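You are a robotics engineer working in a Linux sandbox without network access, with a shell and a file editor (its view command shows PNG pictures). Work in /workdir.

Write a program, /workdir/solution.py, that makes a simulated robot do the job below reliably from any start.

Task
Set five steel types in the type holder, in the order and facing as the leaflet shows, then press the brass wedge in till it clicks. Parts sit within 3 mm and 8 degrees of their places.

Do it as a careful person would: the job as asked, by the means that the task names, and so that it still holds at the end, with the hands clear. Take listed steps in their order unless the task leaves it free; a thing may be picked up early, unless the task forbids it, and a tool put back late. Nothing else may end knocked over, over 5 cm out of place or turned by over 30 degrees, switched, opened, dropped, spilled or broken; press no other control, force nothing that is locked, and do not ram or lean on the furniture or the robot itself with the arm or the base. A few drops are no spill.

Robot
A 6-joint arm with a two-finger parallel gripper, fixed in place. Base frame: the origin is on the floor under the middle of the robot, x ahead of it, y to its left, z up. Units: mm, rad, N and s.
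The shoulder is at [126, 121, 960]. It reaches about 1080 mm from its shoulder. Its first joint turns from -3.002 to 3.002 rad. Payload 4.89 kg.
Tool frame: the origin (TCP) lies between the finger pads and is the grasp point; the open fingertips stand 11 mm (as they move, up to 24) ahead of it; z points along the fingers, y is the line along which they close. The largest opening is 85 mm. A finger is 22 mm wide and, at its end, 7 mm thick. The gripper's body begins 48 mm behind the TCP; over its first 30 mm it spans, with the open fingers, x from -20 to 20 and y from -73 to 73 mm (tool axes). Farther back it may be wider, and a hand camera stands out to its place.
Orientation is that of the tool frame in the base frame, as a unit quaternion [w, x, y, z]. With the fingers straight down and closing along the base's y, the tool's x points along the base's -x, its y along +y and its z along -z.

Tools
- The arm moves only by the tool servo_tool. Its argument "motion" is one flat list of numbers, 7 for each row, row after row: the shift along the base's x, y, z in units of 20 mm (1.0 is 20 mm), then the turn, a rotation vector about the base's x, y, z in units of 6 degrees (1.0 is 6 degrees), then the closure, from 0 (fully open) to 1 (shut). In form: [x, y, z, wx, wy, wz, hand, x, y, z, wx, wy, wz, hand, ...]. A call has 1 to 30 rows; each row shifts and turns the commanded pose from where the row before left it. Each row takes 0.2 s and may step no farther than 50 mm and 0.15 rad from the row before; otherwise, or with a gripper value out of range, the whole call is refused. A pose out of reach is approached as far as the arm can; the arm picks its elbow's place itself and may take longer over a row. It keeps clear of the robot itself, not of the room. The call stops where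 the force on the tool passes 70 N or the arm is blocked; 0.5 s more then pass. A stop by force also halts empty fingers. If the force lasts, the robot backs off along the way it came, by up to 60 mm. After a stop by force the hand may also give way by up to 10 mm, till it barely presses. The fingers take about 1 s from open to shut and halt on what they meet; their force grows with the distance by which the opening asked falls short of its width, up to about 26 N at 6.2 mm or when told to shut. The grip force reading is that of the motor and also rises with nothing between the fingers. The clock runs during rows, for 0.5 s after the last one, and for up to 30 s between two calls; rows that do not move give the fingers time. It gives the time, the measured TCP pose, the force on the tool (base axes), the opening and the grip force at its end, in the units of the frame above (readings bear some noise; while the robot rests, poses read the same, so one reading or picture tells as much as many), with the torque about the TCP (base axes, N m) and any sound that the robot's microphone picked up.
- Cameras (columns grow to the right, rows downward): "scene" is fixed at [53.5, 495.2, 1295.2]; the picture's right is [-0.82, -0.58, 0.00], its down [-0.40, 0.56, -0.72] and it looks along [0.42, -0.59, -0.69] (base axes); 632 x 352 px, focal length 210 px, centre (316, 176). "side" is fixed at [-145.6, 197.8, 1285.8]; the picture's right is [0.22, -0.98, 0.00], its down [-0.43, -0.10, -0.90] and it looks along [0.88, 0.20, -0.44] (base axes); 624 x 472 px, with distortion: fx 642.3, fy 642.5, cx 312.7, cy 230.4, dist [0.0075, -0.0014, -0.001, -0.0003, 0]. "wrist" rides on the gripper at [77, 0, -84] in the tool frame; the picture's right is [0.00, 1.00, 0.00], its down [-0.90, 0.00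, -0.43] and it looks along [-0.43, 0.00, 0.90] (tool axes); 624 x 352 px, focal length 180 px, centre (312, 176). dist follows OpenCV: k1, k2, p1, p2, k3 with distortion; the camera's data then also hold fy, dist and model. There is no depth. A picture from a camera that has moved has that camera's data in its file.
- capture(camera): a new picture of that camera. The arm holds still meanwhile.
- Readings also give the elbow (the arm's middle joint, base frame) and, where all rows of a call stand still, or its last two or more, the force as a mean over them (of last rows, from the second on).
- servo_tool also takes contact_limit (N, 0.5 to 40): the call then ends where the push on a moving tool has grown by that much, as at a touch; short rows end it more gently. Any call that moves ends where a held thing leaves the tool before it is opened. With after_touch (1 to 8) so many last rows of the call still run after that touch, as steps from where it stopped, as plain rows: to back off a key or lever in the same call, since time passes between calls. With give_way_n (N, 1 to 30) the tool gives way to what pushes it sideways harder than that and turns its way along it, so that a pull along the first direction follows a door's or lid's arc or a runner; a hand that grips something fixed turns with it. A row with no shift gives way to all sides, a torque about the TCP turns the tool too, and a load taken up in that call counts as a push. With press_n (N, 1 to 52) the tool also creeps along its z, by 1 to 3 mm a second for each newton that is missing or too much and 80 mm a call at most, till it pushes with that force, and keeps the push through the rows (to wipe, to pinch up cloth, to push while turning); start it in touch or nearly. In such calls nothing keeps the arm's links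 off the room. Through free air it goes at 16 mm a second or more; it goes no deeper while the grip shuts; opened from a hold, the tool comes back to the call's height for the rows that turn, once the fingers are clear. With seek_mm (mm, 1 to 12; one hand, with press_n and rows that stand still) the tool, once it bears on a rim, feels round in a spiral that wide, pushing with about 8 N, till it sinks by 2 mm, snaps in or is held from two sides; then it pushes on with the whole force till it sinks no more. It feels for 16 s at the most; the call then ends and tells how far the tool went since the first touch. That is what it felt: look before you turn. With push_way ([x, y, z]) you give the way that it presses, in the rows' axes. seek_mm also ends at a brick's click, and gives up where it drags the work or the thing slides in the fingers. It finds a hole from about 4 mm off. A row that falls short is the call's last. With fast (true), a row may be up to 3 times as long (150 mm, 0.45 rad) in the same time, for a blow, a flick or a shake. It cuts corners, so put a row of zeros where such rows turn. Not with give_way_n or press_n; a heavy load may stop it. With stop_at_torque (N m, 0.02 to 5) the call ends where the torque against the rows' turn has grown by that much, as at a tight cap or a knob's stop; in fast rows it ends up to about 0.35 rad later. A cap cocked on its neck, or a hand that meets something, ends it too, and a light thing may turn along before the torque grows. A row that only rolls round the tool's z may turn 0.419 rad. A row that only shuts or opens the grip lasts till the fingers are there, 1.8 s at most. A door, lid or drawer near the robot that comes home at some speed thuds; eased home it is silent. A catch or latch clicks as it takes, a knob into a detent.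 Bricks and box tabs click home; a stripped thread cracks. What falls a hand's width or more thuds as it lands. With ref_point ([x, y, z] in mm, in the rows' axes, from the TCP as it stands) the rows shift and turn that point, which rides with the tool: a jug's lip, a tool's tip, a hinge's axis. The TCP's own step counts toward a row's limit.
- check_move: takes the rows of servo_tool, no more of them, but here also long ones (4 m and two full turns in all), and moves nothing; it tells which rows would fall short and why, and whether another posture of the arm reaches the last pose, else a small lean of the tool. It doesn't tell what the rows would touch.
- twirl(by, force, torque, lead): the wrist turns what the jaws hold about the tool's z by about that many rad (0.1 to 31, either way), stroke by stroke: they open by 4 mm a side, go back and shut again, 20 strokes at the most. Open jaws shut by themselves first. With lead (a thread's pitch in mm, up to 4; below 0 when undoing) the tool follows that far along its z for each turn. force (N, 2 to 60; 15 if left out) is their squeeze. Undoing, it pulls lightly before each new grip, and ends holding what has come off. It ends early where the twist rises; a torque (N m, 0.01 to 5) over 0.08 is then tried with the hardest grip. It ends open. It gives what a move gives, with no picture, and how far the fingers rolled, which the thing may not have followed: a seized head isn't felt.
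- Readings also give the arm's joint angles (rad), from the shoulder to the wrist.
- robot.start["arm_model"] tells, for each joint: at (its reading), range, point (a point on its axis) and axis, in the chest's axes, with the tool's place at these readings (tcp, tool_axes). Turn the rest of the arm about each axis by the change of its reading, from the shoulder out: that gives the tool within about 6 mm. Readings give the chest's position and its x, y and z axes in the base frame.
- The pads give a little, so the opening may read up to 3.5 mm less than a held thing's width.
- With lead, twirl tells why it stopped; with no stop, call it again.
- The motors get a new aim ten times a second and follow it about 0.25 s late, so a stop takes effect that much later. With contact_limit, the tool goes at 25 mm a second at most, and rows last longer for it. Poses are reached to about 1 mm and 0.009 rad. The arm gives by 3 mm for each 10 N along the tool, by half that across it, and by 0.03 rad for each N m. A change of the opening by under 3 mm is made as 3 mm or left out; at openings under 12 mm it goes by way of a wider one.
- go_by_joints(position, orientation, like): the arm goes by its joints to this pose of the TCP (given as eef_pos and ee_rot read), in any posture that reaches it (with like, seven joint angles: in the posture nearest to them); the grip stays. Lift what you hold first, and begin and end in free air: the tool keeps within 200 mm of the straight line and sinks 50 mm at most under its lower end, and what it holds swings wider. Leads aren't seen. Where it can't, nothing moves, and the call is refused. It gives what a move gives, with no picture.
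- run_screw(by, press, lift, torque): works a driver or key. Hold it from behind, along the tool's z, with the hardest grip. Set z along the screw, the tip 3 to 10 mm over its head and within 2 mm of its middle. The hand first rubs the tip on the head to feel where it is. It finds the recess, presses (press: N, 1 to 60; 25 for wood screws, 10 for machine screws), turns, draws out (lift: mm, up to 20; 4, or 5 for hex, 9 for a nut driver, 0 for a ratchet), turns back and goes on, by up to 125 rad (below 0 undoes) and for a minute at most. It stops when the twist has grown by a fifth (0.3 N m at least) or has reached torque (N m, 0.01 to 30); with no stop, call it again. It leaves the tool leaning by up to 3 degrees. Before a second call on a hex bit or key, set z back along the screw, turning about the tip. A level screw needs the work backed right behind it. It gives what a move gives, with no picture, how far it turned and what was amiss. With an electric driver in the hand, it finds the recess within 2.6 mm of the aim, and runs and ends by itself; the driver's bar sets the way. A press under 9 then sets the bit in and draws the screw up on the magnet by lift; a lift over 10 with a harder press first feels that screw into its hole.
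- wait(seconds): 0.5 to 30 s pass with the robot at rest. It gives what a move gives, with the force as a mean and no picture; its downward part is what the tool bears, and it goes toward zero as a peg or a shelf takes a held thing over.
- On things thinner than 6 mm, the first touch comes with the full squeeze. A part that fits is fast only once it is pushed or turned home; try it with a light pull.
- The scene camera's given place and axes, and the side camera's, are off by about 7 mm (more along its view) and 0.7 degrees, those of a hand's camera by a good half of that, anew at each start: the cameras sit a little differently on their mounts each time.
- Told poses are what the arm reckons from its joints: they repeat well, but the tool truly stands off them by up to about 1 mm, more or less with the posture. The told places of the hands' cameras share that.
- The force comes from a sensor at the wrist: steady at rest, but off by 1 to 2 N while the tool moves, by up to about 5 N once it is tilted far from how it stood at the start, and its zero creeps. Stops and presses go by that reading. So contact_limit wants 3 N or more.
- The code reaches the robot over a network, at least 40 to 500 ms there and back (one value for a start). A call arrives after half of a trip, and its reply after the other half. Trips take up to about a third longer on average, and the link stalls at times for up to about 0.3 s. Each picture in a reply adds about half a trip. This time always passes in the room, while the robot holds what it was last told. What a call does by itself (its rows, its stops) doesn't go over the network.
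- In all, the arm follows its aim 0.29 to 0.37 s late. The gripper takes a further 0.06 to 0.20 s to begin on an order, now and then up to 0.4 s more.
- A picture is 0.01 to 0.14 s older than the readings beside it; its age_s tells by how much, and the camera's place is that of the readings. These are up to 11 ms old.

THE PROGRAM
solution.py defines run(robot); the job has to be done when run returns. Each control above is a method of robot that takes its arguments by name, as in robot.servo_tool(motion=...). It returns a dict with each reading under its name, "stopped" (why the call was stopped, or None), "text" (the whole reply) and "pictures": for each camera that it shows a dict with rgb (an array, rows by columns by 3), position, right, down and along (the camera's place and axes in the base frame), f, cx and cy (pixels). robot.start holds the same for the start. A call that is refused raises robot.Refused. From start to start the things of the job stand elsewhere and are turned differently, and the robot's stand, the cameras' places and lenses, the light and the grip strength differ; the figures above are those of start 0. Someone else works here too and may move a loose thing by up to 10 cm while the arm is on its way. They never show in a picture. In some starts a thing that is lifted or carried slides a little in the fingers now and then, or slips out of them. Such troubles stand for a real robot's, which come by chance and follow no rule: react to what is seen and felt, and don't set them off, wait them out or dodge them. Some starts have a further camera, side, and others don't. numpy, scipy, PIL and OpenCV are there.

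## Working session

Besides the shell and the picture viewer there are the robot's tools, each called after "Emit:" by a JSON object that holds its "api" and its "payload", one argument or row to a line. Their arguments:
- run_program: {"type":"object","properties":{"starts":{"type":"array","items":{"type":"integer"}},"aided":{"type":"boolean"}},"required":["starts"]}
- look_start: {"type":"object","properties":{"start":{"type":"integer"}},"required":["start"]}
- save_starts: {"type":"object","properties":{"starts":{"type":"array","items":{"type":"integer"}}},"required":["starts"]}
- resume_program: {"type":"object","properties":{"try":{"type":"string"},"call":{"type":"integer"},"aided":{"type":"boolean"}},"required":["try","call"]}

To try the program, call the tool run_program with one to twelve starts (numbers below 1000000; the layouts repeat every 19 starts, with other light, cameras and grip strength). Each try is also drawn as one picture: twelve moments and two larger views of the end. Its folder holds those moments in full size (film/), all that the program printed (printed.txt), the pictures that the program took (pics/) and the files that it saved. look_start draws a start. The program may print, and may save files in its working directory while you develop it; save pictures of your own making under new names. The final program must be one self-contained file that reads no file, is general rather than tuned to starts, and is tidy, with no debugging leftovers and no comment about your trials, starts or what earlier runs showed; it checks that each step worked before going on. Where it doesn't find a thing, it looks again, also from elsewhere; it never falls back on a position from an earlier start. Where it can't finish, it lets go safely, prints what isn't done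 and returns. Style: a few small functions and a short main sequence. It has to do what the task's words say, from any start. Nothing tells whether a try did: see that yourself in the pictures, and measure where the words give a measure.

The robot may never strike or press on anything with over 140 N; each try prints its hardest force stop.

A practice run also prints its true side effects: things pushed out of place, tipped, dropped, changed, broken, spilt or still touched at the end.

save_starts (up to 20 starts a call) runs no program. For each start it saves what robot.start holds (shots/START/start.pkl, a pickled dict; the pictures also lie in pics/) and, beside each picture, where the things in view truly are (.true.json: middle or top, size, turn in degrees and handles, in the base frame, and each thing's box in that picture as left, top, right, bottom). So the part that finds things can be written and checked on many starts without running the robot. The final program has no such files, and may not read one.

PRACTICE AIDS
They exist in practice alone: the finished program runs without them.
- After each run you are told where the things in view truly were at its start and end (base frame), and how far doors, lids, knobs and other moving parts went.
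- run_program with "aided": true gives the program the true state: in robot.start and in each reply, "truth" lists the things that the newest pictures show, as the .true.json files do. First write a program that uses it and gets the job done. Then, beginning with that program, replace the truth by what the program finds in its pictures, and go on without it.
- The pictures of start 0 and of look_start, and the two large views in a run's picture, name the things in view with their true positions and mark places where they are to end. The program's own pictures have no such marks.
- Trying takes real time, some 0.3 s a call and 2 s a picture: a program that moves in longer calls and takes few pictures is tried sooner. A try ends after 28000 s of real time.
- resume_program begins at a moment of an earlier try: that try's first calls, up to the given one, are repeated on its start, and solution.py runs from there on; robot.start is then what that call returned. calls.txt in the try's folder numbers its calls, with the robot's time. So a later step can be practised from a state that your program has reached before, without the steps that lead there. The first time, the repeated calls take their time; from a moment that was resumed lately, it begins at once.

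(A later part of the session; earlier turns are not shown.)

```bash
cd /workdir/dev; cat p1_geom.py p2_arm.py p3_see.py
```

```text
"""Sets five steel types in the type holder and presses the brass wedge home."""
import collections
import contextlib
import itertools

import cv2
import numpy as np
from scipy.spatial.transform import Rotation


class Trouble(Exception):
    """The job cannot go on."""


class Mishap(Trouble):
    """A step did not work and may be tried again."""


# ---------------------------------------------------------------- poses and boxes

def shift(x=0., y=0., z=0.):
    x, y, z = np.broadcast_arrays(x, y, z)
    T = np.zeros(x.shape + (4, 4)) + np.eye(4)
    T[..., :3, 3] = np.stack([x, y, z], -1)
    return T


def turn(axis, degrees):
    i, j = {"x": (1, 2), "y": (2, 0), "z": (0, 1)}[axis]
    a = np.radians(degrees)
    T = np.zeros(np.shape(a) + (4, 4)) + np.eye(4)
    T[..., i, i] = T[..., j, j] = np.cos(a)
    T[..., j, i], T[..., i, j] = np.sin(a), -np.sin(a)
    return T


def twist(six):
    """The pose with this shift (mm) and rotation vector (degrees)."""
    T = shift(*six[:3])
    T[:3, :3] = Rotation.from_rotvec(six[3:], degrees=True).as_matrix()
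    return T


def difference(A, B):
    """Shift and rotation vector (degrees) from pose A to pose B, in base axes."""
    spin = Rotation.from_matrix(B[:3, :3] @ A[:3, :3].T).as_rotvec(degrees=True)
    return np.r_[B[:3, 3] - A[:3, 3], spin]


def nudged(T, six):
    """Pose T shifted, and turned about its own origin, in base axes."""
    N = twist(six) @ shift(*-T[:3, 3]) @ T
    N[:3, 3] += T[:3, 3]
    return N


def inverse(T):
    N = np.zeros_like(T) + np.eye(4)
    N[..., :3, :3] = np.swapaxes(T[..., :3, :3], -1, -2)
    N[..., :3, 3:] = -N[..., :3, :3] @ T[..., :3, 3:]
    return N


def apply(T, points):
    return np.asarray(points, float) @ np.swapaxes(T[..., :3, :3], -1, -2) + T[..., None, :3, 3]


def unit(v):
    return v / np.maximum(np.linalg.norm(v, axis=-1, keepdims=True), 1e-9)


def bearing(v):
    return np.degrees(np.arctan2(v[1], v[0]))


def box(frame, x, y, z):
    """A box with these spans in a frame, as its pose and half sizes."""
    spans = np.array([x, y, z], float)
    return frame @ shift(*spans.mean(1)), np.abs(spans[:, 1] - spans[:, 0]) / 2


def separation(A, a, B, b):
    """Gap along the best separating axis between boxes (A, a) and (B, b), pair by pair."""
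    M = inverse(A) @ B
    R, t = M[:, :3, :3], M[:, :3, 3]
    S = np.abs(R)
    u, v = [1, 2, 0], [2, 0, 1]
    own = np.abs(t) - a - np.einsum("nij,nj->ni", S, b)
    other = np.abs(np.einsum("nij,ni->nj", R, t)) - b - np.einsum("nij,ni->nj", S, a)
    cross = (np.abs(t[:, v, None] * R[:, u] - t[:, u, None] * R[:, v])
             - a[:, u, None] * S[:, v] - a[:, v, None] * S[:, u]
             - b[:, None, u] * S[:, :, v] - b[:, None, v] * S[:, :, u])
    cross = np.where(S < .999, cross / np.sqrt(np.maximum(1 - R ** 2, 1e-6)), -np.inf)
    return np.max([own.max(1), other.max(1), cross.max((1, 2))], axis=0)


def clearance(moving, fixed, enough=20.):
    """For each of n poses of the moving boxes, their least gap to the fixed ones."""
    A, a = np.stack([m[0] for m in moving], 1), np.array([m[1] for m in moving])
    B, b = np.array([f[0] for f in fixed]), np.array([f[1] for f in fixed])
    local = np.abs(apply(inverse(B), A[..., :3, 3].reshape(-1, 3))) - b[:, None]
    near = local.max(2).reshape(len(B), len(A), -1) < np.linalg.norm(a, axis=1) + enough
    k, n, m = np.nonzero(near)
    least = np.full(len(A), enough)
    if len(n):
        np.minimum.at(least, n, separation(A[n, m], a[m], B[k], b[k]))
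    return least


# ---------------------------------------------------------------- the arm's build

SHOULDER = np.array([60., 0., 960.])
UPPER_ARM, FOREARM, SIDE_STEP, WRIST, HAND = 425., 392., 134., 100., 242.1
JOINT_RANGE = np.array([[-166, 166], [-90, 108], [9, 160], [-62, 268], [22, 158], [-171, 171]])
DOWN = turn("y", 180)
CAMERA = shift(77, 0, -84) @ turn("y", -25.5) @ turn("z", 90)
UP = np.array([0., 0., 1.])


def links(q):
    """Frames of the forearm, the wrist and the tool at joint angles q (degrees)."""
    q = np.moveaxis(q, -1, 0)
    fore = (shift(*SHOULDER) @ turn("z", q[0]) @ turn("y", q[1])
            @ shift(0, SIDE_STEP, UPPER_ARM) @ turn("y", q[2]) @ shift(z=FOREARM))
    wrist = fore @ turn("y", -q[3]) @ shift(WRIST)
    return fore, wrist, wrist @ turn("x", 90 - q[4]) @ shift(z=-HAND) @ turn("z", -q[5]) @ DOWN


def joints(T):
    """Joint angles for tool poses T with the elbow up; the arm is stretched where T is too far."""
    z = T[..., :3, 2]
    w = T[..., :3, 3] - HAND * z - SHOULDER
    out = np.sqrt(np.maximum(w[..., 0] ** 2 + w[..., 1] ** 2 - SIDE_STEP ** 2, 1.))
    q1 = np.arctan2(w[..., 1], w[..., 0]) - np.arctan2(SIDE_STEP, out)
    c, s = np.cos(q1), np.sin(q1)
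    lean = np.arctan2(-c * z[..., 0] - s * z[..., 1], -z[..., 2])
    q5 = np.arccos(np.clip(c * z[..., 1] - s * z[..., 0], -1, 1))
    r, h = out - WRIST * np.cos(lean), w[..., 2] + WRIST * np.sin(lean)
    q3 = np.arccos(np.clip((r * r + h * h - UPPER_ARM ** 2 - FOREARM ** 2)
                           / (2 * UPPER_ARM * FOREARM), -1, 1))
    q2 = np.arctan2(r, h) - np.arctan2(FOREARM * np.sin(q3), UPPER_ARM + FOREARM * np.cos(q3))
    q = np.degrees(np.stack([q1, q2, q3, q2 + q3 - lean, q5, 0 * q1], -1))
    rest = inverse(links(q)[2]) @ T
    q[..., 5] = np.degrees(np.arctan2(rest[..., 1, 0], rest[..., 0, 0]))
    return q


def fingertip(opening):
    """How far the fingertips stand ahead of the TCP."""
    return np.sqrt(57.5 ** 2 - (opening / 2 - 5.7) ** 2) - 33.3


def finger_boxes(T, opening):
    tip, y = fingertip(opening), opening / 2
    return [box(T, (-x, x), (side * inner, side * outer), z) for side in (-1, 1)
            for x, inner, outer, z in [(11, y, y + 7.5, (tip - 38, tip)),
                                       (8, y + 7, y + 14, (tip - 38, tip - 2)),
                                       (14, y + 2, y + 32, (tip - 58, tip - 36)),
                                       (20, y, max(y + 32, 63), (-92, tip - 52))]]


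def robot_boxes(q, opening):
    """The boxes of hand and wrist at joint angles q, with margins on all but the fingers."""
    fore, wrist, T = links(q)
    return finger_boxes(T, opening) + [
        box(T, (-23, 23), (-42, 42), (-80, -45)),
        box(T, (-41, 41), (-41, 41), (-300, -72)),
        box(T, (-58, -35), (-18, 18), (-122, -74)),
        box(T, (35, 80), (-8, 8), (-118, -84)),
        box(T @ CAMERA, (-19, 19), (-19, 19), (-32, 6)),
        box(wrist, (-170, 50), (-50, 50), (-50, 50)),
        box(wrist, (-150, -50), (-195, -40), (-50, 50)),
        box(fore, (-55, 55), (-182, -72), (-FOREARM, 0))]


def room(T, opening, obstacles, load=None, enough=10.):
    """Clearance of the robot, and of a box held in the tool frame, at poses T; below 0 if barred."""
    q = joints(T)
    fine = np.all((q > JOINT_RANGE[:, 0]) & (q < JOINT_RANGE[:, 1]), axis=-1)
    free = np.full(len(T), -99.)
    if fine.any():
        held = [(T[fine] @ load[0], load[1])] if load else []
        free[fine] = clearance(robot_boxes(q[fine], opening) + held, obstacles, enough)
    return free


def line(A, B, step=10.):
    """Poses along the straight way from A to B, without A."""
    d = difference(A, B)
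    n = int(max(np.linalg.norm(d[:3]) / step, np.linalg.norm(d[3:]) / 6)) + 1
    return np.array([nudged(A, d * (i + 1) / n) for i in range(n)])


def swing(A, B):
    """Poses along an arc round the base from A to B, without A, that keeps the wrist from winding up."""
    def poses(count):
        T = links(np.linspace(joints(A), joints(B), count + 1))[2]
        radius, angle, z = np.linspace(*[(np.hypot(*P[:2, 3]), bearing(P[:, 3]), P[2, 3]) for P in (A, B)], count + 1).T
        T[:, :3, 3] = (turn("z", angle) @ shift(radius, 0, z))[:, :3, 3]
        return T
    steps = np.array([difference(P, Q) for P, Q in itertools.pairwise(poses(20))]) / [35, 35, 35, 7.5, 7.5, 7.5]
    return poses(int(20 * np.linalg.norm(steps.reshape(-1, 3), axis=1).max()) + 1)[1:]


# ---------------------------------------------------------------- moving

class Arm:
    """The robot, with the pose that it was last told (aim) and the one that it reads (pose)."""

    def __init__(self, robot):
        self.robot = robot
        self.opening = 85.
        self.heard = ""
        self.note(robot.start)
        self.aim = self.pose

    def note(self, reply):
        w, x, y, z = reply["ee_rot"]
        self.pose = shift(*reply["eef_pos"])
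        self.pose[:3, :3] = Rotation.from_quat([x, y, z, w]).as_matrix()
        self.width = reply["grip_width"]
        self.force = np.array(reply.get("mean force") or reply["contact_force"])
        self.heard += str(reply.get("heard") or "")

    def holds(self):
        return self.opening == 0 and self.width > 5

    def follow(self, poses, rest=2, **options):
        """Takes the tool through the poses. Returns whether a touch or its reach ended the move early."""
        closure = float(np.clip((85.3 - self.opening) / 85.6, 0, 1)) if self.opening else 1.
        poses = list(poses) + [poses[-1]] * rest
        for first in range(0, len(poses), 30):
            way = [self.aim] + poses[first:first + 30]
            rows = [[*difference(A, B) / [20, 20, 20, 6, 6, 6], closure] for A, B in itertools.pairwise(way)]
            reply = self.robot.servo_tool(motion=np.ravel(rows).tolist(), **options)
            self.note(reply)
            stop = reply["stopped"]
            if stop and "as was asked" in stop:
                along = unit((poses[-1] - self.aim)[:3, 3])
                self.aim = shift(*along * (along @ (self.pose - self.aim)[:3, 3])) @ self.aim
                return True
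            self.aim = self.pose
            if stop:
                raise Mishap("the part slipped out") if "left the tool" in stop else Trouble(stop)
            if "out of reach" in reply["text"]:
                return True
            self.aim = way[-1]
        return False

    def step(self, x=0., y=0., z=0., **options):
        return self.follow(line(self.aim, shift(x, y, z) @ self.aim, 4 if "contact_limit" in options else 15), **options)

    def grip(self, opening):
        if opening != self.opening:
            self.opening = opening
            self.follow([self.aim], rest=0)

    def route(self, goal, obstacles, load=None):
        """A free way to the goal, direct or else up, across and down; None if there is none."""
        start = self.aim
        needed = min(6, room(np.array([start, goal]), self.opening, obstacles, load).min() - .5)
        top = max(start[2, 3], goal[2, 3])
        for height in [None] + [top + h for h in (0, 15, 30, 60, 100, 150)]:
            A, B = start.copy(), goal.copy()
            if height:
                A[2, 3] = B[2, 3] = height
            legs = [(A, line(start, A, 30)), (B, swing(A, B)), (goal, line(B, goal, 30))]
            way = [T for last, (end, leg) in zip([start, A, B], legs) if not np.allclose(last, end) for T in leg]
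            fine = np.array([T for P, Q in zip([start] + way, way) for T in line(P, Q, 8)] + [goal])
            if room(fine, self.opening, obstacles, load).min() >= needed:
                return way or [goal]
        return None

    def go(self, goal, obstacles, load=None):
        """Goes to the goal through free air. Returns whether it got there."""
        for _ in range(2):
            way = self.route(goal, obstacles, load)
            if way is None or self.follow(way):
                return False
            miss = np.abs(difference(goal, self.pose)).max()
            if miss < 1.2:
                return True
            self.aim = self.pose
        return miss < 3


# ---------------------------------------------------------------- pictures

ROWS_OVER_FINGERS, ROWS_BETWEEN_FINGERS = 194, 280
# Mean and spread of log(red / green), log(blue / green) and log brightness, the bench's wood being 0.
PAINTS = {
    "wood": [((0, 0, -.05), (.06, .08, .3))],
    "plate": [((-.48, .65, -.3), (.14, .12, .4))],
    "steel": [((0, .1, -1.5), (.12, .2, .35)), ((-.19, .37, -.8), (.06, .08, .35)), ((-.3, .5, -1.7), (.15, .15, .3))],
    "brass": [((0, -.33, -.1), (.05, .08, .35)), ((.17, -.57, -.8), (.06, .11, .3)),
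              ((-.1, -.17, .45), (.06, .08, .13)), ((-.2, .1, .65), (.06, .16, .12))],
    "white": [((-.14, .27, .3), (.06, .08, .3))],
    "blue": [((-.53, .97, -.55), (.18, .13, .45))],
    "green": [((-.72, -.36, -.7), (.2, .15, .45))],
    "yellow": [((.05, -1.2, -.3), (.1, .22, .45))],
    "red": [((1.07, .11, -.7), (.25, .13, .5))],
}


class View:
    """A picture of the hand camera, with its colours as logarithms relative to the bench's wood."""

    mount = CAMERA

    def __init__(self, picture, tool):
        self.tool, self.f = tool, picture["f"]
        self.centre = np.array([picture["cx"], picture["cy"]]) - .5
        rgb = picture["rgb"].astype(np.float32) + 10
        log = np.log(rgb)
        r, g, b = np.moveaxis(log, -1, 0)
        woody = (r - g > .08) & (r - g < .45) & (g - b > .15) & (g - b < .7) & (g > 4)
        wood = np.median(rgb[woody], axis=0) if woody.sum() > 500 else np.float32([170, 135, 95])
        r, g, b = np.moveaxis(log - np.log(wood), -1, 0)
        self.colour = np.dstack([r - g, b - g, np.log((rgb / wood).mean(2))])
        self.shade = np.sqrt(rgb / wood)
        self.maps = {}
        self.pixels = np.dstack(np.mgrid[:len(rgb), :rgb.shape[1]][::-1]).astype(np.float32)
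        self.usable = np.float32(self.frames(self.pixels))

    def like(self, paint):
        """How much each pixel looks like the paint, from 0 to 1."""
        if paint not in self.maps:
            far = np.min([(((self.colour - mean) / spread) ** 2).sum(2) for mean, spread in PAINTS[paint]], 0)
            self.maps[paint] = np.float32(1 / (1 + (far / 5) ** 3))
        return self.maps[paint]

    @property
    def eye(self):
        return (self.tool @ self.mount)[:3, 3]

    def project(self, points, mount=None):
        p = apply(inverse(self.tool @ (self.mount if mount is None else mount)), points)
        return self.centre + self.f * p[..., :2] / np.maximum(p[..., 2:], 1e-3)

    def rays(self, uv):
        return np.c_[(uv - self.centre) / self.f, np.ones(len(uv))] @ (self.tool @ self.mount)[:3, :3].T

    def blank(self, boxes):
        """Leaves the pixels that show these boxes out of the search for colours."""
        coarse = self.pixels[2::4, 2::4]
        clear = unhidden(self.eye, self.eye + 2000 * self.rays(coarse.reshape(-1, 2)), boxes)
        self.usable *= cv2.resize(np.float32(clear).reshape(coarse.shape[:2]), self.usable.shape[::-1])

    def frames(self, uv):
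        """Which pixels lie in the picture, clear of the open fingers."""
        u, v = np.moveaxis(uv, -1, 0)
        return (np.abs(u - self.centre[0]) < self.centre[0] - 3) & (v > 2) & (
            v < np.where(np.abs(u - self.centre[0]) < 48, ROWS_BETWEEN_FINGERS, ROWS_OVER_FINGERS))

    def sees(self, points, boxes):
        seen = self.frames(self.project(points))
        seen[seen] = unhidden(self.eye, points[seen], boxes)
        return seen


def unhidden(eye, points, boxes):
    """Which points lie behind none of the boxes."""
    back, half = inverse(np.array([b[0] for b in boxes])), np.array([b[1] for b in boxes])[:, None] - .2
    start = apply(back, [eye])
    ray = apply(back, points) - start + 1e-9
    a, b = (-half - start) / ray, (half - start) / ray
    enter, leave = np.minimum(a, b).max(-1), np.maximum(a, b).min(-1)
    return np.all((enter > leave) | (enter > 1) | (leave < 0), axis=0)


def sample(image, uv):
    flat = np.float32(uv).reshape(-1, 2)
    padded = np.resize(flat, (len(flat) // 1000 + 1, 1000, 2))
    values = cv2.remap(image, padded, None, cv2.INTER_LINEAR, borderMode=cv2.BORDER_REPLICATE)
    return values.reshape(-1, *image.shape[2:])[:len(flat)].reshape(uv.shape[:-1] + image.shape[2:])


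def looks_like(views, paint, points, normals=None):
    """For each set of points, how much they look like the paint in the views that they face."""
    total, count = 0., 0.
    for view in views:
        uv = view.project(points)
        weight = sample(view.usable, uv)
        if normals is not None:
            weight *= np.maximum(np.sum(unit(view.eye - points) * normals, axis=-1) - .15, 0)
        total += np.sum(weight * sample(view.like(paint), uv), axis=-1)
        count += np.sum(weight, axis=-1)
    return total / (count + (.5 if normals is None else .1) * points.shape[-2])


# ---------------------------------------------------------------- fitting shapes to edges

def rim(x, y, z):
    return np.array([[-x, -y, z], [x, -y, z], [x, y, z], [-x, y, z]], float)


class Shape:
    """Solid boxes, and points with directions along the edges of stacks of rectangular rims."""

    def __init__(self, solids, *stacks, step=2.5):
        self.solids = solids
        ends = [pair for rims in stacks for r in rims for pair in zip(r, np.roll(r, 1, 0))]
        ends += [pair for rims in stacks for r, s in zip(rims, rims[1:]) for pair in zip(r, s)]
        counts = [int(np.linalg.norm(b - a) / step) for a, b in ends]
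        self.points = np.array([a + (b - a) * (i + .5) / n for (a, b), n in zip(ends, counts) for i in range(n)])
        self.ways = np.repeat([unit(b - a) for a, b in ends], counts, axis=0)

    def boxes(self, pose):
        return [box(pose, *spans) for spans in self.solids]


def nearest_edges(image, uv, along, reach):
    """Offset across each edge point to the strongest step of colour near it, and that step's weight."""
    across = along[:, ::-1] * [1, -1]
    steps = np.arange(-reach - .75, reach + .8, .25)
    strip = (uv[:, None, None] + steps[:, None, None] * across[:, None, None]
             + np.array([-1, 0, 1])[:, None] * along[:, None, None])
    profile = sample(image, strip).mean(2)
    slope = np.linalg.norm(profile[:, 6:] - profile[:, :-6], axis=-1)
    best = np.argmax(slope * np.exp(-.5 * (steps[3:-3] / reach / 1.5) ** 2), axis=1)
    inner = np.clip(best, 1, slope.shape[1] - 2)
    left, peak, right = (slope[np.arange(len(uv)), inner + k] for k in (-1, 0, 1))
    offset = steps[3:-3][inner] + np.clip((right - left) / (8 * np.maximum(2 * peak - left - right, 1e-6)), -.25, .25)
    return across, offset, (best == inner) * peak ** 2 / (peak ** 2 + .12 ** 2)


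def fit(shape, pose, views, freedom, reaches, others=(), image=lambda view: view.shade, calibrate=False):
    """Moves the pose, and the camera's mount if asked, till the shape's edges lie on those in the views.

    Freedom gives the spread allowed for shift and turn. Returns the pose and the share of edges met.
    """
    spread = np.r_[freedom, np.array([3, 3, 8, .6, .6, .6]) * calibrate]
    free = np.diag(spread)[spread > 0] / 100
    moved = np.zeros(len(free))
    for reach in reaches:
        rows = []
        for view in views:
            seen = view.sees(apply(pose, shape.points), shape.boxes(pose) + list(others))
            if seen.sum() < 5:
                continue
            local = shape.points[seen]
            uv = view.project(apply(pose, local))
            along = unit(view.project(apply(pose, local + shape.ways[seen])) - uv)
            across, offset, weight = nearest_edges(image(view), uv, along, reach)
            trials = [view.project(apply(nudged(pose, d[:6]), local), View.mount @ twist(d[6:])) for d in free]
            rows.append(np.c_[100 * np.sum((trials - uv) * across, axis=-1).T, offset, weight])
        if not rows:
            return pose, 0.
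        rows = np.vstack(rows)
        J, offset, weight, step = rows[:, :-2], rows[:, -2], rows[:, -1], 0 * moved
        for _ in range(4):
            w = weight / (1 + ((offset - J @ step) / (.3 * reach)) ** 2)
            step = np.linalg.solve(J.T * w @ J + np.eye(len(free)), J.T * w @ offset - moved)
        moved += step
        change = 100 * step @ free
        pose, View.mount = nudged(pose, change[:6]), View.mount @ twist(change[6:])
    return pose, float(np.mean(weight * np.exp(-2 * (offset - J @ step) ** 2)))
```

```bash
cd /workdir/dev; cat p4_parts.py p5_bench.py
```

```text
# ---------------------------------------------------------------- the loose parts

TYPE = Shape([((-7, 7), (-7, 7), (-24, 1.2)), ((-7, 7), (-7, 7), (1.2, 18.6)), ((-5.9, 5.9), (-5.9, 5.9), (18.6, 23))],
             [rim(6.9, 6.9, -23.8), rim(6.9, 6.9, 1.2), rim(6.95, 6.95, 18.6), rim(5.9, 5.9, 22.9)], step=2.)
WEDGE = Shape([((-6.7, 6.7), (-7, 7), (-17, 8.3)), ((-6.3, 6.3), (-10.7, 10.7), (8.3, 25.8)), ((-4, 4), (-6, 6), (-26, -17))],
              [rim(6.2, 10.6, 8.3), rim(6.2, 10.6, 25.7)], [rim(4, 6, -25.9), rim(6.7, 7.1, -17), rim(6.7, 7.1, 8.3)], step=2.)
# The axes along which the fingers can close on a part, with the box that they then hold.
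TYPE_HOLDS = [(0, ((-7, 7), (-7, 7), (-24, 18.6))), (1, ((-7, 7), (-7, 7), (-24, 18.6))), (2, ((-6, 6), (-6, 6), (-24, 24)))]
WEDGE_HOLDS = [(0, ((-7, 7), (-7, 7), (-17, 26))), (1, ((-6.3, 6.3), (-11, 11), (8.3, 26))), (2, ((-4, 4), (-6, 6), (-26, 26)))]
# The strokes of the mirrored sign on each type's top, in the leaflet's order from the left.
SIGNS = {
    "white": [(-2, 4.6), (1.5, 4.6), (1.5, 1.1), (-.3, 1.1), (-1.7, .1), (-2, -1.3), (-1.2, -3), (.5, -3.6), (2.6, -2.7)],
    "blue": [(2.7, 2.9), (2.1, 4.1), (.5, 4.7), (-1, 3.9), (-1.5, 2), (-.6, -.1), (2.5, -3.5), (-2.4, -3.5)],
    "green": [(2.3, 4.6), (-2.5, 4.6), (1.5, -3.6)],
    "yellow": [(-1.3, -3.6), (-1.5, 4.9), (3, -.4), (-2.7, -.4)],
    "red": [(-3.4, 4.5), (3.4, 4.5), (0, 4.5), (0, -3.7)],
}
LYING = np.concatenate([turn("z", np.arange(0, 360, 12)) @ turn("y", 90 + pitch) for pitch in (0, -10, 10, -22, 22, -40, 40)])


def grid(*axes):
    return np.stack(np.meshgrid(*axes, indexing="ij"), -1).reshape(-1, len(axes)).astype(float)


def skin(spans):
    """Points and normals on the four long faces of a box."""
    (_, x), (_, y), (low, high) = spans
    local = grid([-1, 1], [-.75, 0, .75], np.linspace(low + 1.5, high - 1.5, 4))
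    points = np.r_[local, local[:, [1, 0, 2]]] * [x, y, 1]
    return points, np.r_[local * [1, 0, 0], local[:, [1, 0, 2]] * [0, 1, 0]]


def peaks(spots, votes, count):
    """The best spots round each of the highest peaks of the votes."""
    best = []
    for _ in range(count):
        far = np.linalg.norm(spots - spots[np.argmax(votes)], axis=1)
        best += list(np.argsort(-votes * (far < 14))[:24])
        votes = votes * (far > 14)
    return spots[best]


def liking(poses):
    """Standing or lying flat is likelier than leaning."""
    return np.where(np.abs(poses[..., 2, :3]).max(-1) > .9995, 1., .85)


class Part:
    """A type, named by the colour of its band, or the brass wedge."""

    def __init__(self, name):
        self.name = name
        self.is_type = name in SIGNS
        self.shape = TYPE if self.is_type else WEDGE
        self.paints = ("steel", name) if self.is_type else (name, name, name)
        self.pose, self.seated = None, False
        self.leads, self.failed = [], []

    def boxes(self):
        return [] if self.pose is None else self.shape.boxes(self.pose)

    def next_lead(self):
        self.pose = self.leads.pop(0) if self.leads else None

    def dropped(self, poses, ground):
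        """The poses, lowered or raised till they touch the ground."""
        points = apply(poses, np.vstack([grid(*spans) for spans in self.shape.solids]))
        return shift(z=(ground(points) - points[..., 2]).max(-1)) @ poses

    def painted(self, poses, views):
        """How well the views show the part's colours at each pose."""
        score = 1.
        for paint, spans in zip(self.paints, self.shape.solids):
            points, normals = skin(spans)
            score *= looks_like(views, paint, apply(poses, points), normals @ np.swapaxes(poses[:, :3, :3], 1, 2))
        return score ** (1 / len(self.paints))

    def guesses(self, views, spots, ground, count):
        """Rough resting poses, standing and lying, that have the band or head over one of the spots."""
        mark = 10 if self.is_type else 17
        spots = np.c_[spots[:, :2], ground(spots)]
        around = (turn("z", np.arange(0, 360, 24)) @ shift(21, 0, 7))[:, None, :3, 3]
        for attitudes, heights, body in [(turn("z", [0, 45]), (26, 34, 42), grid([0], [0], [6, 12, 18])[None]),
                                         (LYING, (7, 14, 21), around)]:
            votes = np.max([looks_like(views, self.name, spots[:, None] + h * UP) for h in heights], axis=0)
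            best = np.argsort(-votes)[:2500]
            votes = votes[best] * looks_like(views, self.paints[0], spots[best, None, None] + body).max(1)
            poses = shift(*peaks(spots[best], votes, 2 * count).T)[:, None] @ attitudes @ shift(z=-mark)
            poses = self.dropped(poses.reshape(-1, 4, 4), ground)
            score = (looks_like(views, self.name, apply(poses, grid([0], [0], [mark - 5, mark, mark + 5])))
                     * looks_like(views, self.paints[0], apply(poses, grid([0], [0], [-8, -15, -21]))))
            poses = poses[np.argsort(-score * liking(poses))[:2000]]
            score = self.painted(poses, views) * liking(poses)
            for _ in range(count):
                pose = poses[np.argmax(score)]
                alike = (np.linalg.norm(poses[:, :3, 3] - pose[:3, 3], axis=1) < 10) & (poses[:, :3, 2] @ pose[:3, 2] > .995)
                score[alike] = 0
                yield pose

    def refined(self, pose, views, ground, others):
        """The score and the pose near a rough one that fits the views best."""
        near = grid([-3, 0, 3], [-3, 0, 3], [-8, 0, 8])
        for x, y, yaw in (near.T, near.T / 2):
            poses = shift(x, y) @ shift(*pose[:3, 3]) @ turn("z", yaw) @ shift(*-pose[:3, 3]) @ pose
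            poses = self.dropped(poses, ground)
            pose = poses[np.argmax(self.painted(poses, views))]
        lean = 3 * (liking(pose) < 1)
        pose, edges = fit(self.shape, pose, views, [3, 3, lean, lean, lean, 8], [5, 3, 2, 2, 1.5, 1.5], others)
        return edges * self.painted(pose[None], views)[0] * liking(pose), pose

    def search(self, views, spots, ground, others, count):
        """Scores and poses that the views allow, the best first."""
        found = [(0., None)]
        for guess in self.guesses(views, spots, ground, count):
            clear = [view for view in views if view.sees(apply(guess, [(0, 0, 12)]), others)[0]]
            upright = abs(guess[2, 2]) > .9
            rolls = range(0, 90 if self.is_type else 180, 30 if upright else 90)
            found += [self.refined(guess @ turn("z", roll), clear, ground, others) for roll in rolls if len(clear) > 1]
        return sorted(found, key=lambda f: -f[0])

    def gone(self, view, others):
        """Whether the view shows that the band or head is no longer where it was."""
        points, normals = skin(self.shape.solids[1])
        points, normals = apply(self.pose, points), normals @ self.pose[:3, :3].T
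        seen = view.sees(points, others) & (np.sum(unit(view.eye - points) * normals, axis=1) > .3)
        if seen.sum() > 5: print('  hover', seen.sum(), sample(view.like(self.name), view.project(points[seen])).mean().round(2))
        return seen.sum() > 5 and sample(view.like(self.name), view.project(points[seen])).mean() < .08

    def sign_match(self, pose, views, play=(-.6, 0, .6)):
        """How well the type's top shows its sign, for each quarter turn of the pose."""
        drawn = np.zeros((120, 120), np.float32)
        cv2.polylines(drawn, [np.int32(10 * np.array(SIGNS[self.name])[:, ::-1] + 60)], False, 1., 22)
        top = grid(np.arange(-4.5, 4.6, .5), np.arange(-5, 5.1, .5), [23.7])
        wanted = sample(cv2.GaussianBlur(drawn, (0, 0), 6), 10 * top[:, 1::-1] + 60)
        wanted = unit(wanted - wanted.mean())
        slid = shift(*grid(play, play).T)
        points = apply((pose @ turn("z", [0, 90, 180, 270]))[:, None] @ slid, top)
        seen = [sample(view.shade, view.project(points)).mean(-1) for view in views]
        return np.mean([(unit(s - s.mean(-1, keepdims=True)) @ wanted).max(1) for s in seen], axis=0)


# ---------------------------------------------------------------- the bench, in the holder's frame
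# Origin: on the bench under the holder's middle; x along the slot to the wedge's end; y to the leaflet.

HOLDER = Shape([((-81, 81), (-35.4, 35.4), (0, 8)), ((-55, 55), (-19, 19), (8, 20)),
                ((-55, 55), (-19, -8), (8, 42)), ((-55, 55), (8, 19), (8, 42)),
                ((-55, -44), (-19, 19), (8, 42)), ((44, 55), (-19, 19), (8, 42))]
               + [((x - 7, x + 7), (y - 7, y + 7), (8, 15)) for x in (-71, 71) for y in (-25.5, 25.5)],
               [rim(81.4, 35.7, 0), rim(81.3, 35.6, 7.7)], [rim(55, 19, 8), rim(55, 19, 42.2)], [rim(44.5, 8.6, 42.2)])
PLATE = Shape(HOLDER.solids[:6], [rim(81.3, 35.6, 7.7)])
TYPE_BLOCK = Shape([((-42, 42), (-44, 44), (0, 21.3))], [rim(42, 44, 0), rim(42, 44, 21.3)],
                   *[[rim(7.8, 7.8, 21.3) + [x, y, 0]] for x in (-22, 22) for y in (-24, 24)])
WEDGE_BLOCK = Shape([((-26, 26), (-26, 26), (0, 6))]
                    + [(*spans, (6, 23.2)) for wall in ((-26, -7.8), (7.8, 26)) for spans in itertools.permutations([wall, (-26, 26)])],
                    [rim(26, 26, 0), rim(26, 26, 23.2)], [rim(7.8, 7.8, 23.2)])
BLOCKS = [(TYPE_BLOCK, shift(-155, 20)), (TYPE_BLOCK, shift(155, 20)), (WEDGE_BLOCK, shift(50, 105))]
SEATS = dict(zip([*SIGNS, "brass"], shift([-36, -22, -8, 6, 20, 36], 0, [44, 44, 44, 44, 44, 46])))
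BAY = 275
SHEET = turn("x", -27)


def spot_plates(view, height):
    """Length over width, size against the holder's plate, and pose of each blue patch with wood all round."""
    mask = cv2.morphologyEx(np.uint8(view.like("plate")[:ROWS_OVER_FINGERS + 15] > .5), cv2.MORPH_OPEN, np.ones((2, 2)), anchor=(0, 0))
    mask = cv2.morphologyEx(np.roll(mask, 1, (0, 1)), cv2.MORPH_CLOSE, np.ones((11, 11)))
    found = []
    for contour in cv2.findContours(mask, cv2.RETR_EXTERNAL, cv2.CHAIN_APPROX_NONE)[0]:
        uv = contour[:, 0].astype(float)
        rays = view.rays(uv)
        if len(uv) < 40 or rays[:, 2].max() > -.3 or sample(view.like("wood"), uv + 5 * unit(uv - uv.mean(0))).mean() < .3:
            continue
        outline = view.eye + rays * (height + 8 - view.eye[2]) / rays[:, 2:]
        middle, (a, b), angle = cv2.minAreaRect(np.float32(outline[:, :2]))
        if 90 < max(a, b) < 300:
            found.append((max(a, b) / min(a, b), max(a, b) / 162, shift(*middle, height) @ turn("z", angle + 90 * (b > a))))
    return sorted(found, key=lambda plate: abs(plate[0] - 2.2))


def spot_leaflet(views, holder):
    """The score and the pose of the foot of a leaflet that leans behind the holder."""
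    x, y, yaw = grid(np.arange(-90, 151, 10), np.arange(120, 281, 4), np.arange(-26, 27, 2)).T
    poses, score, along = holder @ shift(x, y) @ turn("z", yaw), 1., np.linspace(-200, 200, 9)
    for paint, points in [("white", apply(SHEET, grid(along, [0], [7, 19]))), ("wood", grid(along, [-7], [0])),
                          ("plate", apply(SHEET, np.r_[grid([55, 100, 145], [0], [36, 97]), grid([22, 180], [0], [67]),
                                                       [(-160, 0, 55), (-110, 0, 48), (-60, 0, 40), (-28, 0, 58)]])),
                          ("white", apply(SHEET, grid([-204, -2, 204], [0], [30, 60, 90])))]:
        score = score * looks_like(views, paint, apply(poses, points))
        keep = np.argsort(-score)[:len(poses) // 3]
        poses, score = poses[keep], score[keep]
    return score[0] ** .25, poses[0]


class Bench:
    """All that is known of the things on the bench."""

    def __init__(self, holder):
        self.holder = holder
        self.blocks = [holder @ place for _, place in BLOCKS]
        self.leaflets = [holder @ turn("z", side) @ shift(x, 150) for side in (0, 180) for x in (-400, 0, 400)]
        self.parts = [Part(name) for name in SEATS]
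        self.views = []

    def fixture(self):
        return HOLDER.boxes(self.holder) + [b for (shape, _), pose in zip(BLOCKS, self.blocks) for b in shape.boxes(pose)]

    def solid(self, *without):
        """Boxes of the holder, the blocks, the spare types in them and the parts."""
        spares = [box(pose, (15 * side, 29 * side), (y - 7, y + 7), (6, 54))
                  for pose, side in zip(self.blocks, (-1, 1)) for y in (-24, 24)]
        return self.fixture() + spares + [b for part in self.parts if part not in without for b in part.boxes()]

    def things(self, *without):
        """The same with the leaflets and whatever may be in the next bays."""
        leaflets = [box(pose @ SHEET, (-220, 220), (0, 120), (-60, 305)) for pose in self.leaflets]
        places = apply(inverse(self.holder), [self.holder[:3, 3]] + [p.pose[:3, 3] for p in self.parts if p.pose is not None])
        bays = [box(self.holder, (side * max(BAY, max(side * places[:, 0]) + 70), side * 1000), (-250, 400), (0, 55))
                for side in (-1, 1)]
        return self.solid(*without) + leaflets + bays

    def blanked(self, views):
        """The views without the leaflets, whose print has the colours of the parts."""
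        for view in views:
            view.blank([box(pose @ SHEET, (-230, 230), (-8, 8), (-8, 310)) for pose in self.leaflets])
        return views

    def slab(self, height):
        return box(self.holder, (-1500, 1500), (-400, 600), (-100, height))

    def shunned(self, *without):
        """What the arm keeps off on its way, with the whole layer in which loose things may stand."""
        return self.things(*without) + [self.slab(56)]

    def room(self, T, opening, *without):
        free = room(T, opening, self.things(*without), enough=6.)
        free[room(T, opening, [self.slab(0)], enough=2.) < 2] = -99
        return free

    def ground(self, points):
        """The height of the bench or fixture under the points."""
        z = np.full(points.shape[:-1], self.holder[2, 3])
        for frame, half in self.fixture():
            x, y, _ = np.moveaxis(np.abs((points - frame[:3, 3]) @ frame[:3, :3]), -1, 0)
            z[(x < half[0] - 2) & (y < half[1] - 2) & (z < frame[2, 3] + half[2])] = frame[2, 3] + half[2]
        return z

    def spots(self, step, wide=BAY, front=-212):
        """Places all over the bay, before the leaflets."""
        spots = apply(self.holder, grid(np.arange(-wide, wide, step), np.arange(front, 260, step), [0]))
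        for pose in self.leaflets:
            x, y, _ = apply(inverse(pose), spots).T
            spots = spots[(np.abs(x) > 215) | (y < -3)]
        return spots

    def orient(self, views):
        """Turns the holder's frame so that the leaflet stands behind it."""
        (score, leaflet), holder = max(((spot_leaflet(views, pose), pose) for pose in self.holder @ turn("z", [0, 180])),
                                       key=lambda found: found[0][0])
        if score > .3:
            self.holder, self.blocks = holder, [holder @ place for _, place in BLOCKS]
            self.leaflets = [leaflet] + [holder @ shift(x, 175) for x in (-475, -900, 520)]
        return score

    def calibrate(self, views):
        """Fits the holder's pose and the camera's mount to the views."""
        def blue(view):
            return np.clip(view.colour[..., 1:2] - view.colour[..., :1], 0, 1.2).repeat(2, 2)
        freedom = [10, 10, 10, 0, 0, 5]
        pose, _ = fit(PLATE, self.holder, views, freedom, [10, 8, 6, 4, 3], image=blue, calibrate=True)
        self.holder, met = fit(HOLDER, pose, views, freedom, [3, 3, 2, 2, 1.5, 1.5, 1.5], calibrate=True)
        return met

    def fit_blocks(self, views):
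        for i, (shape, place) in enumerate(BLOCKS):
            starts = self.holder @ place @ shift([0, 10, -10, 0, 0], [0, 0, 0, 10, -10])
            fits = [fit(shape, pose, views, [5, 5, 0, 0, 0, 5], [6, 5, 4, 3, 2, 1.5]) for pose in starts]
            self.blocks[i] = max(fits, key=lambda found: found[1])[0]
```

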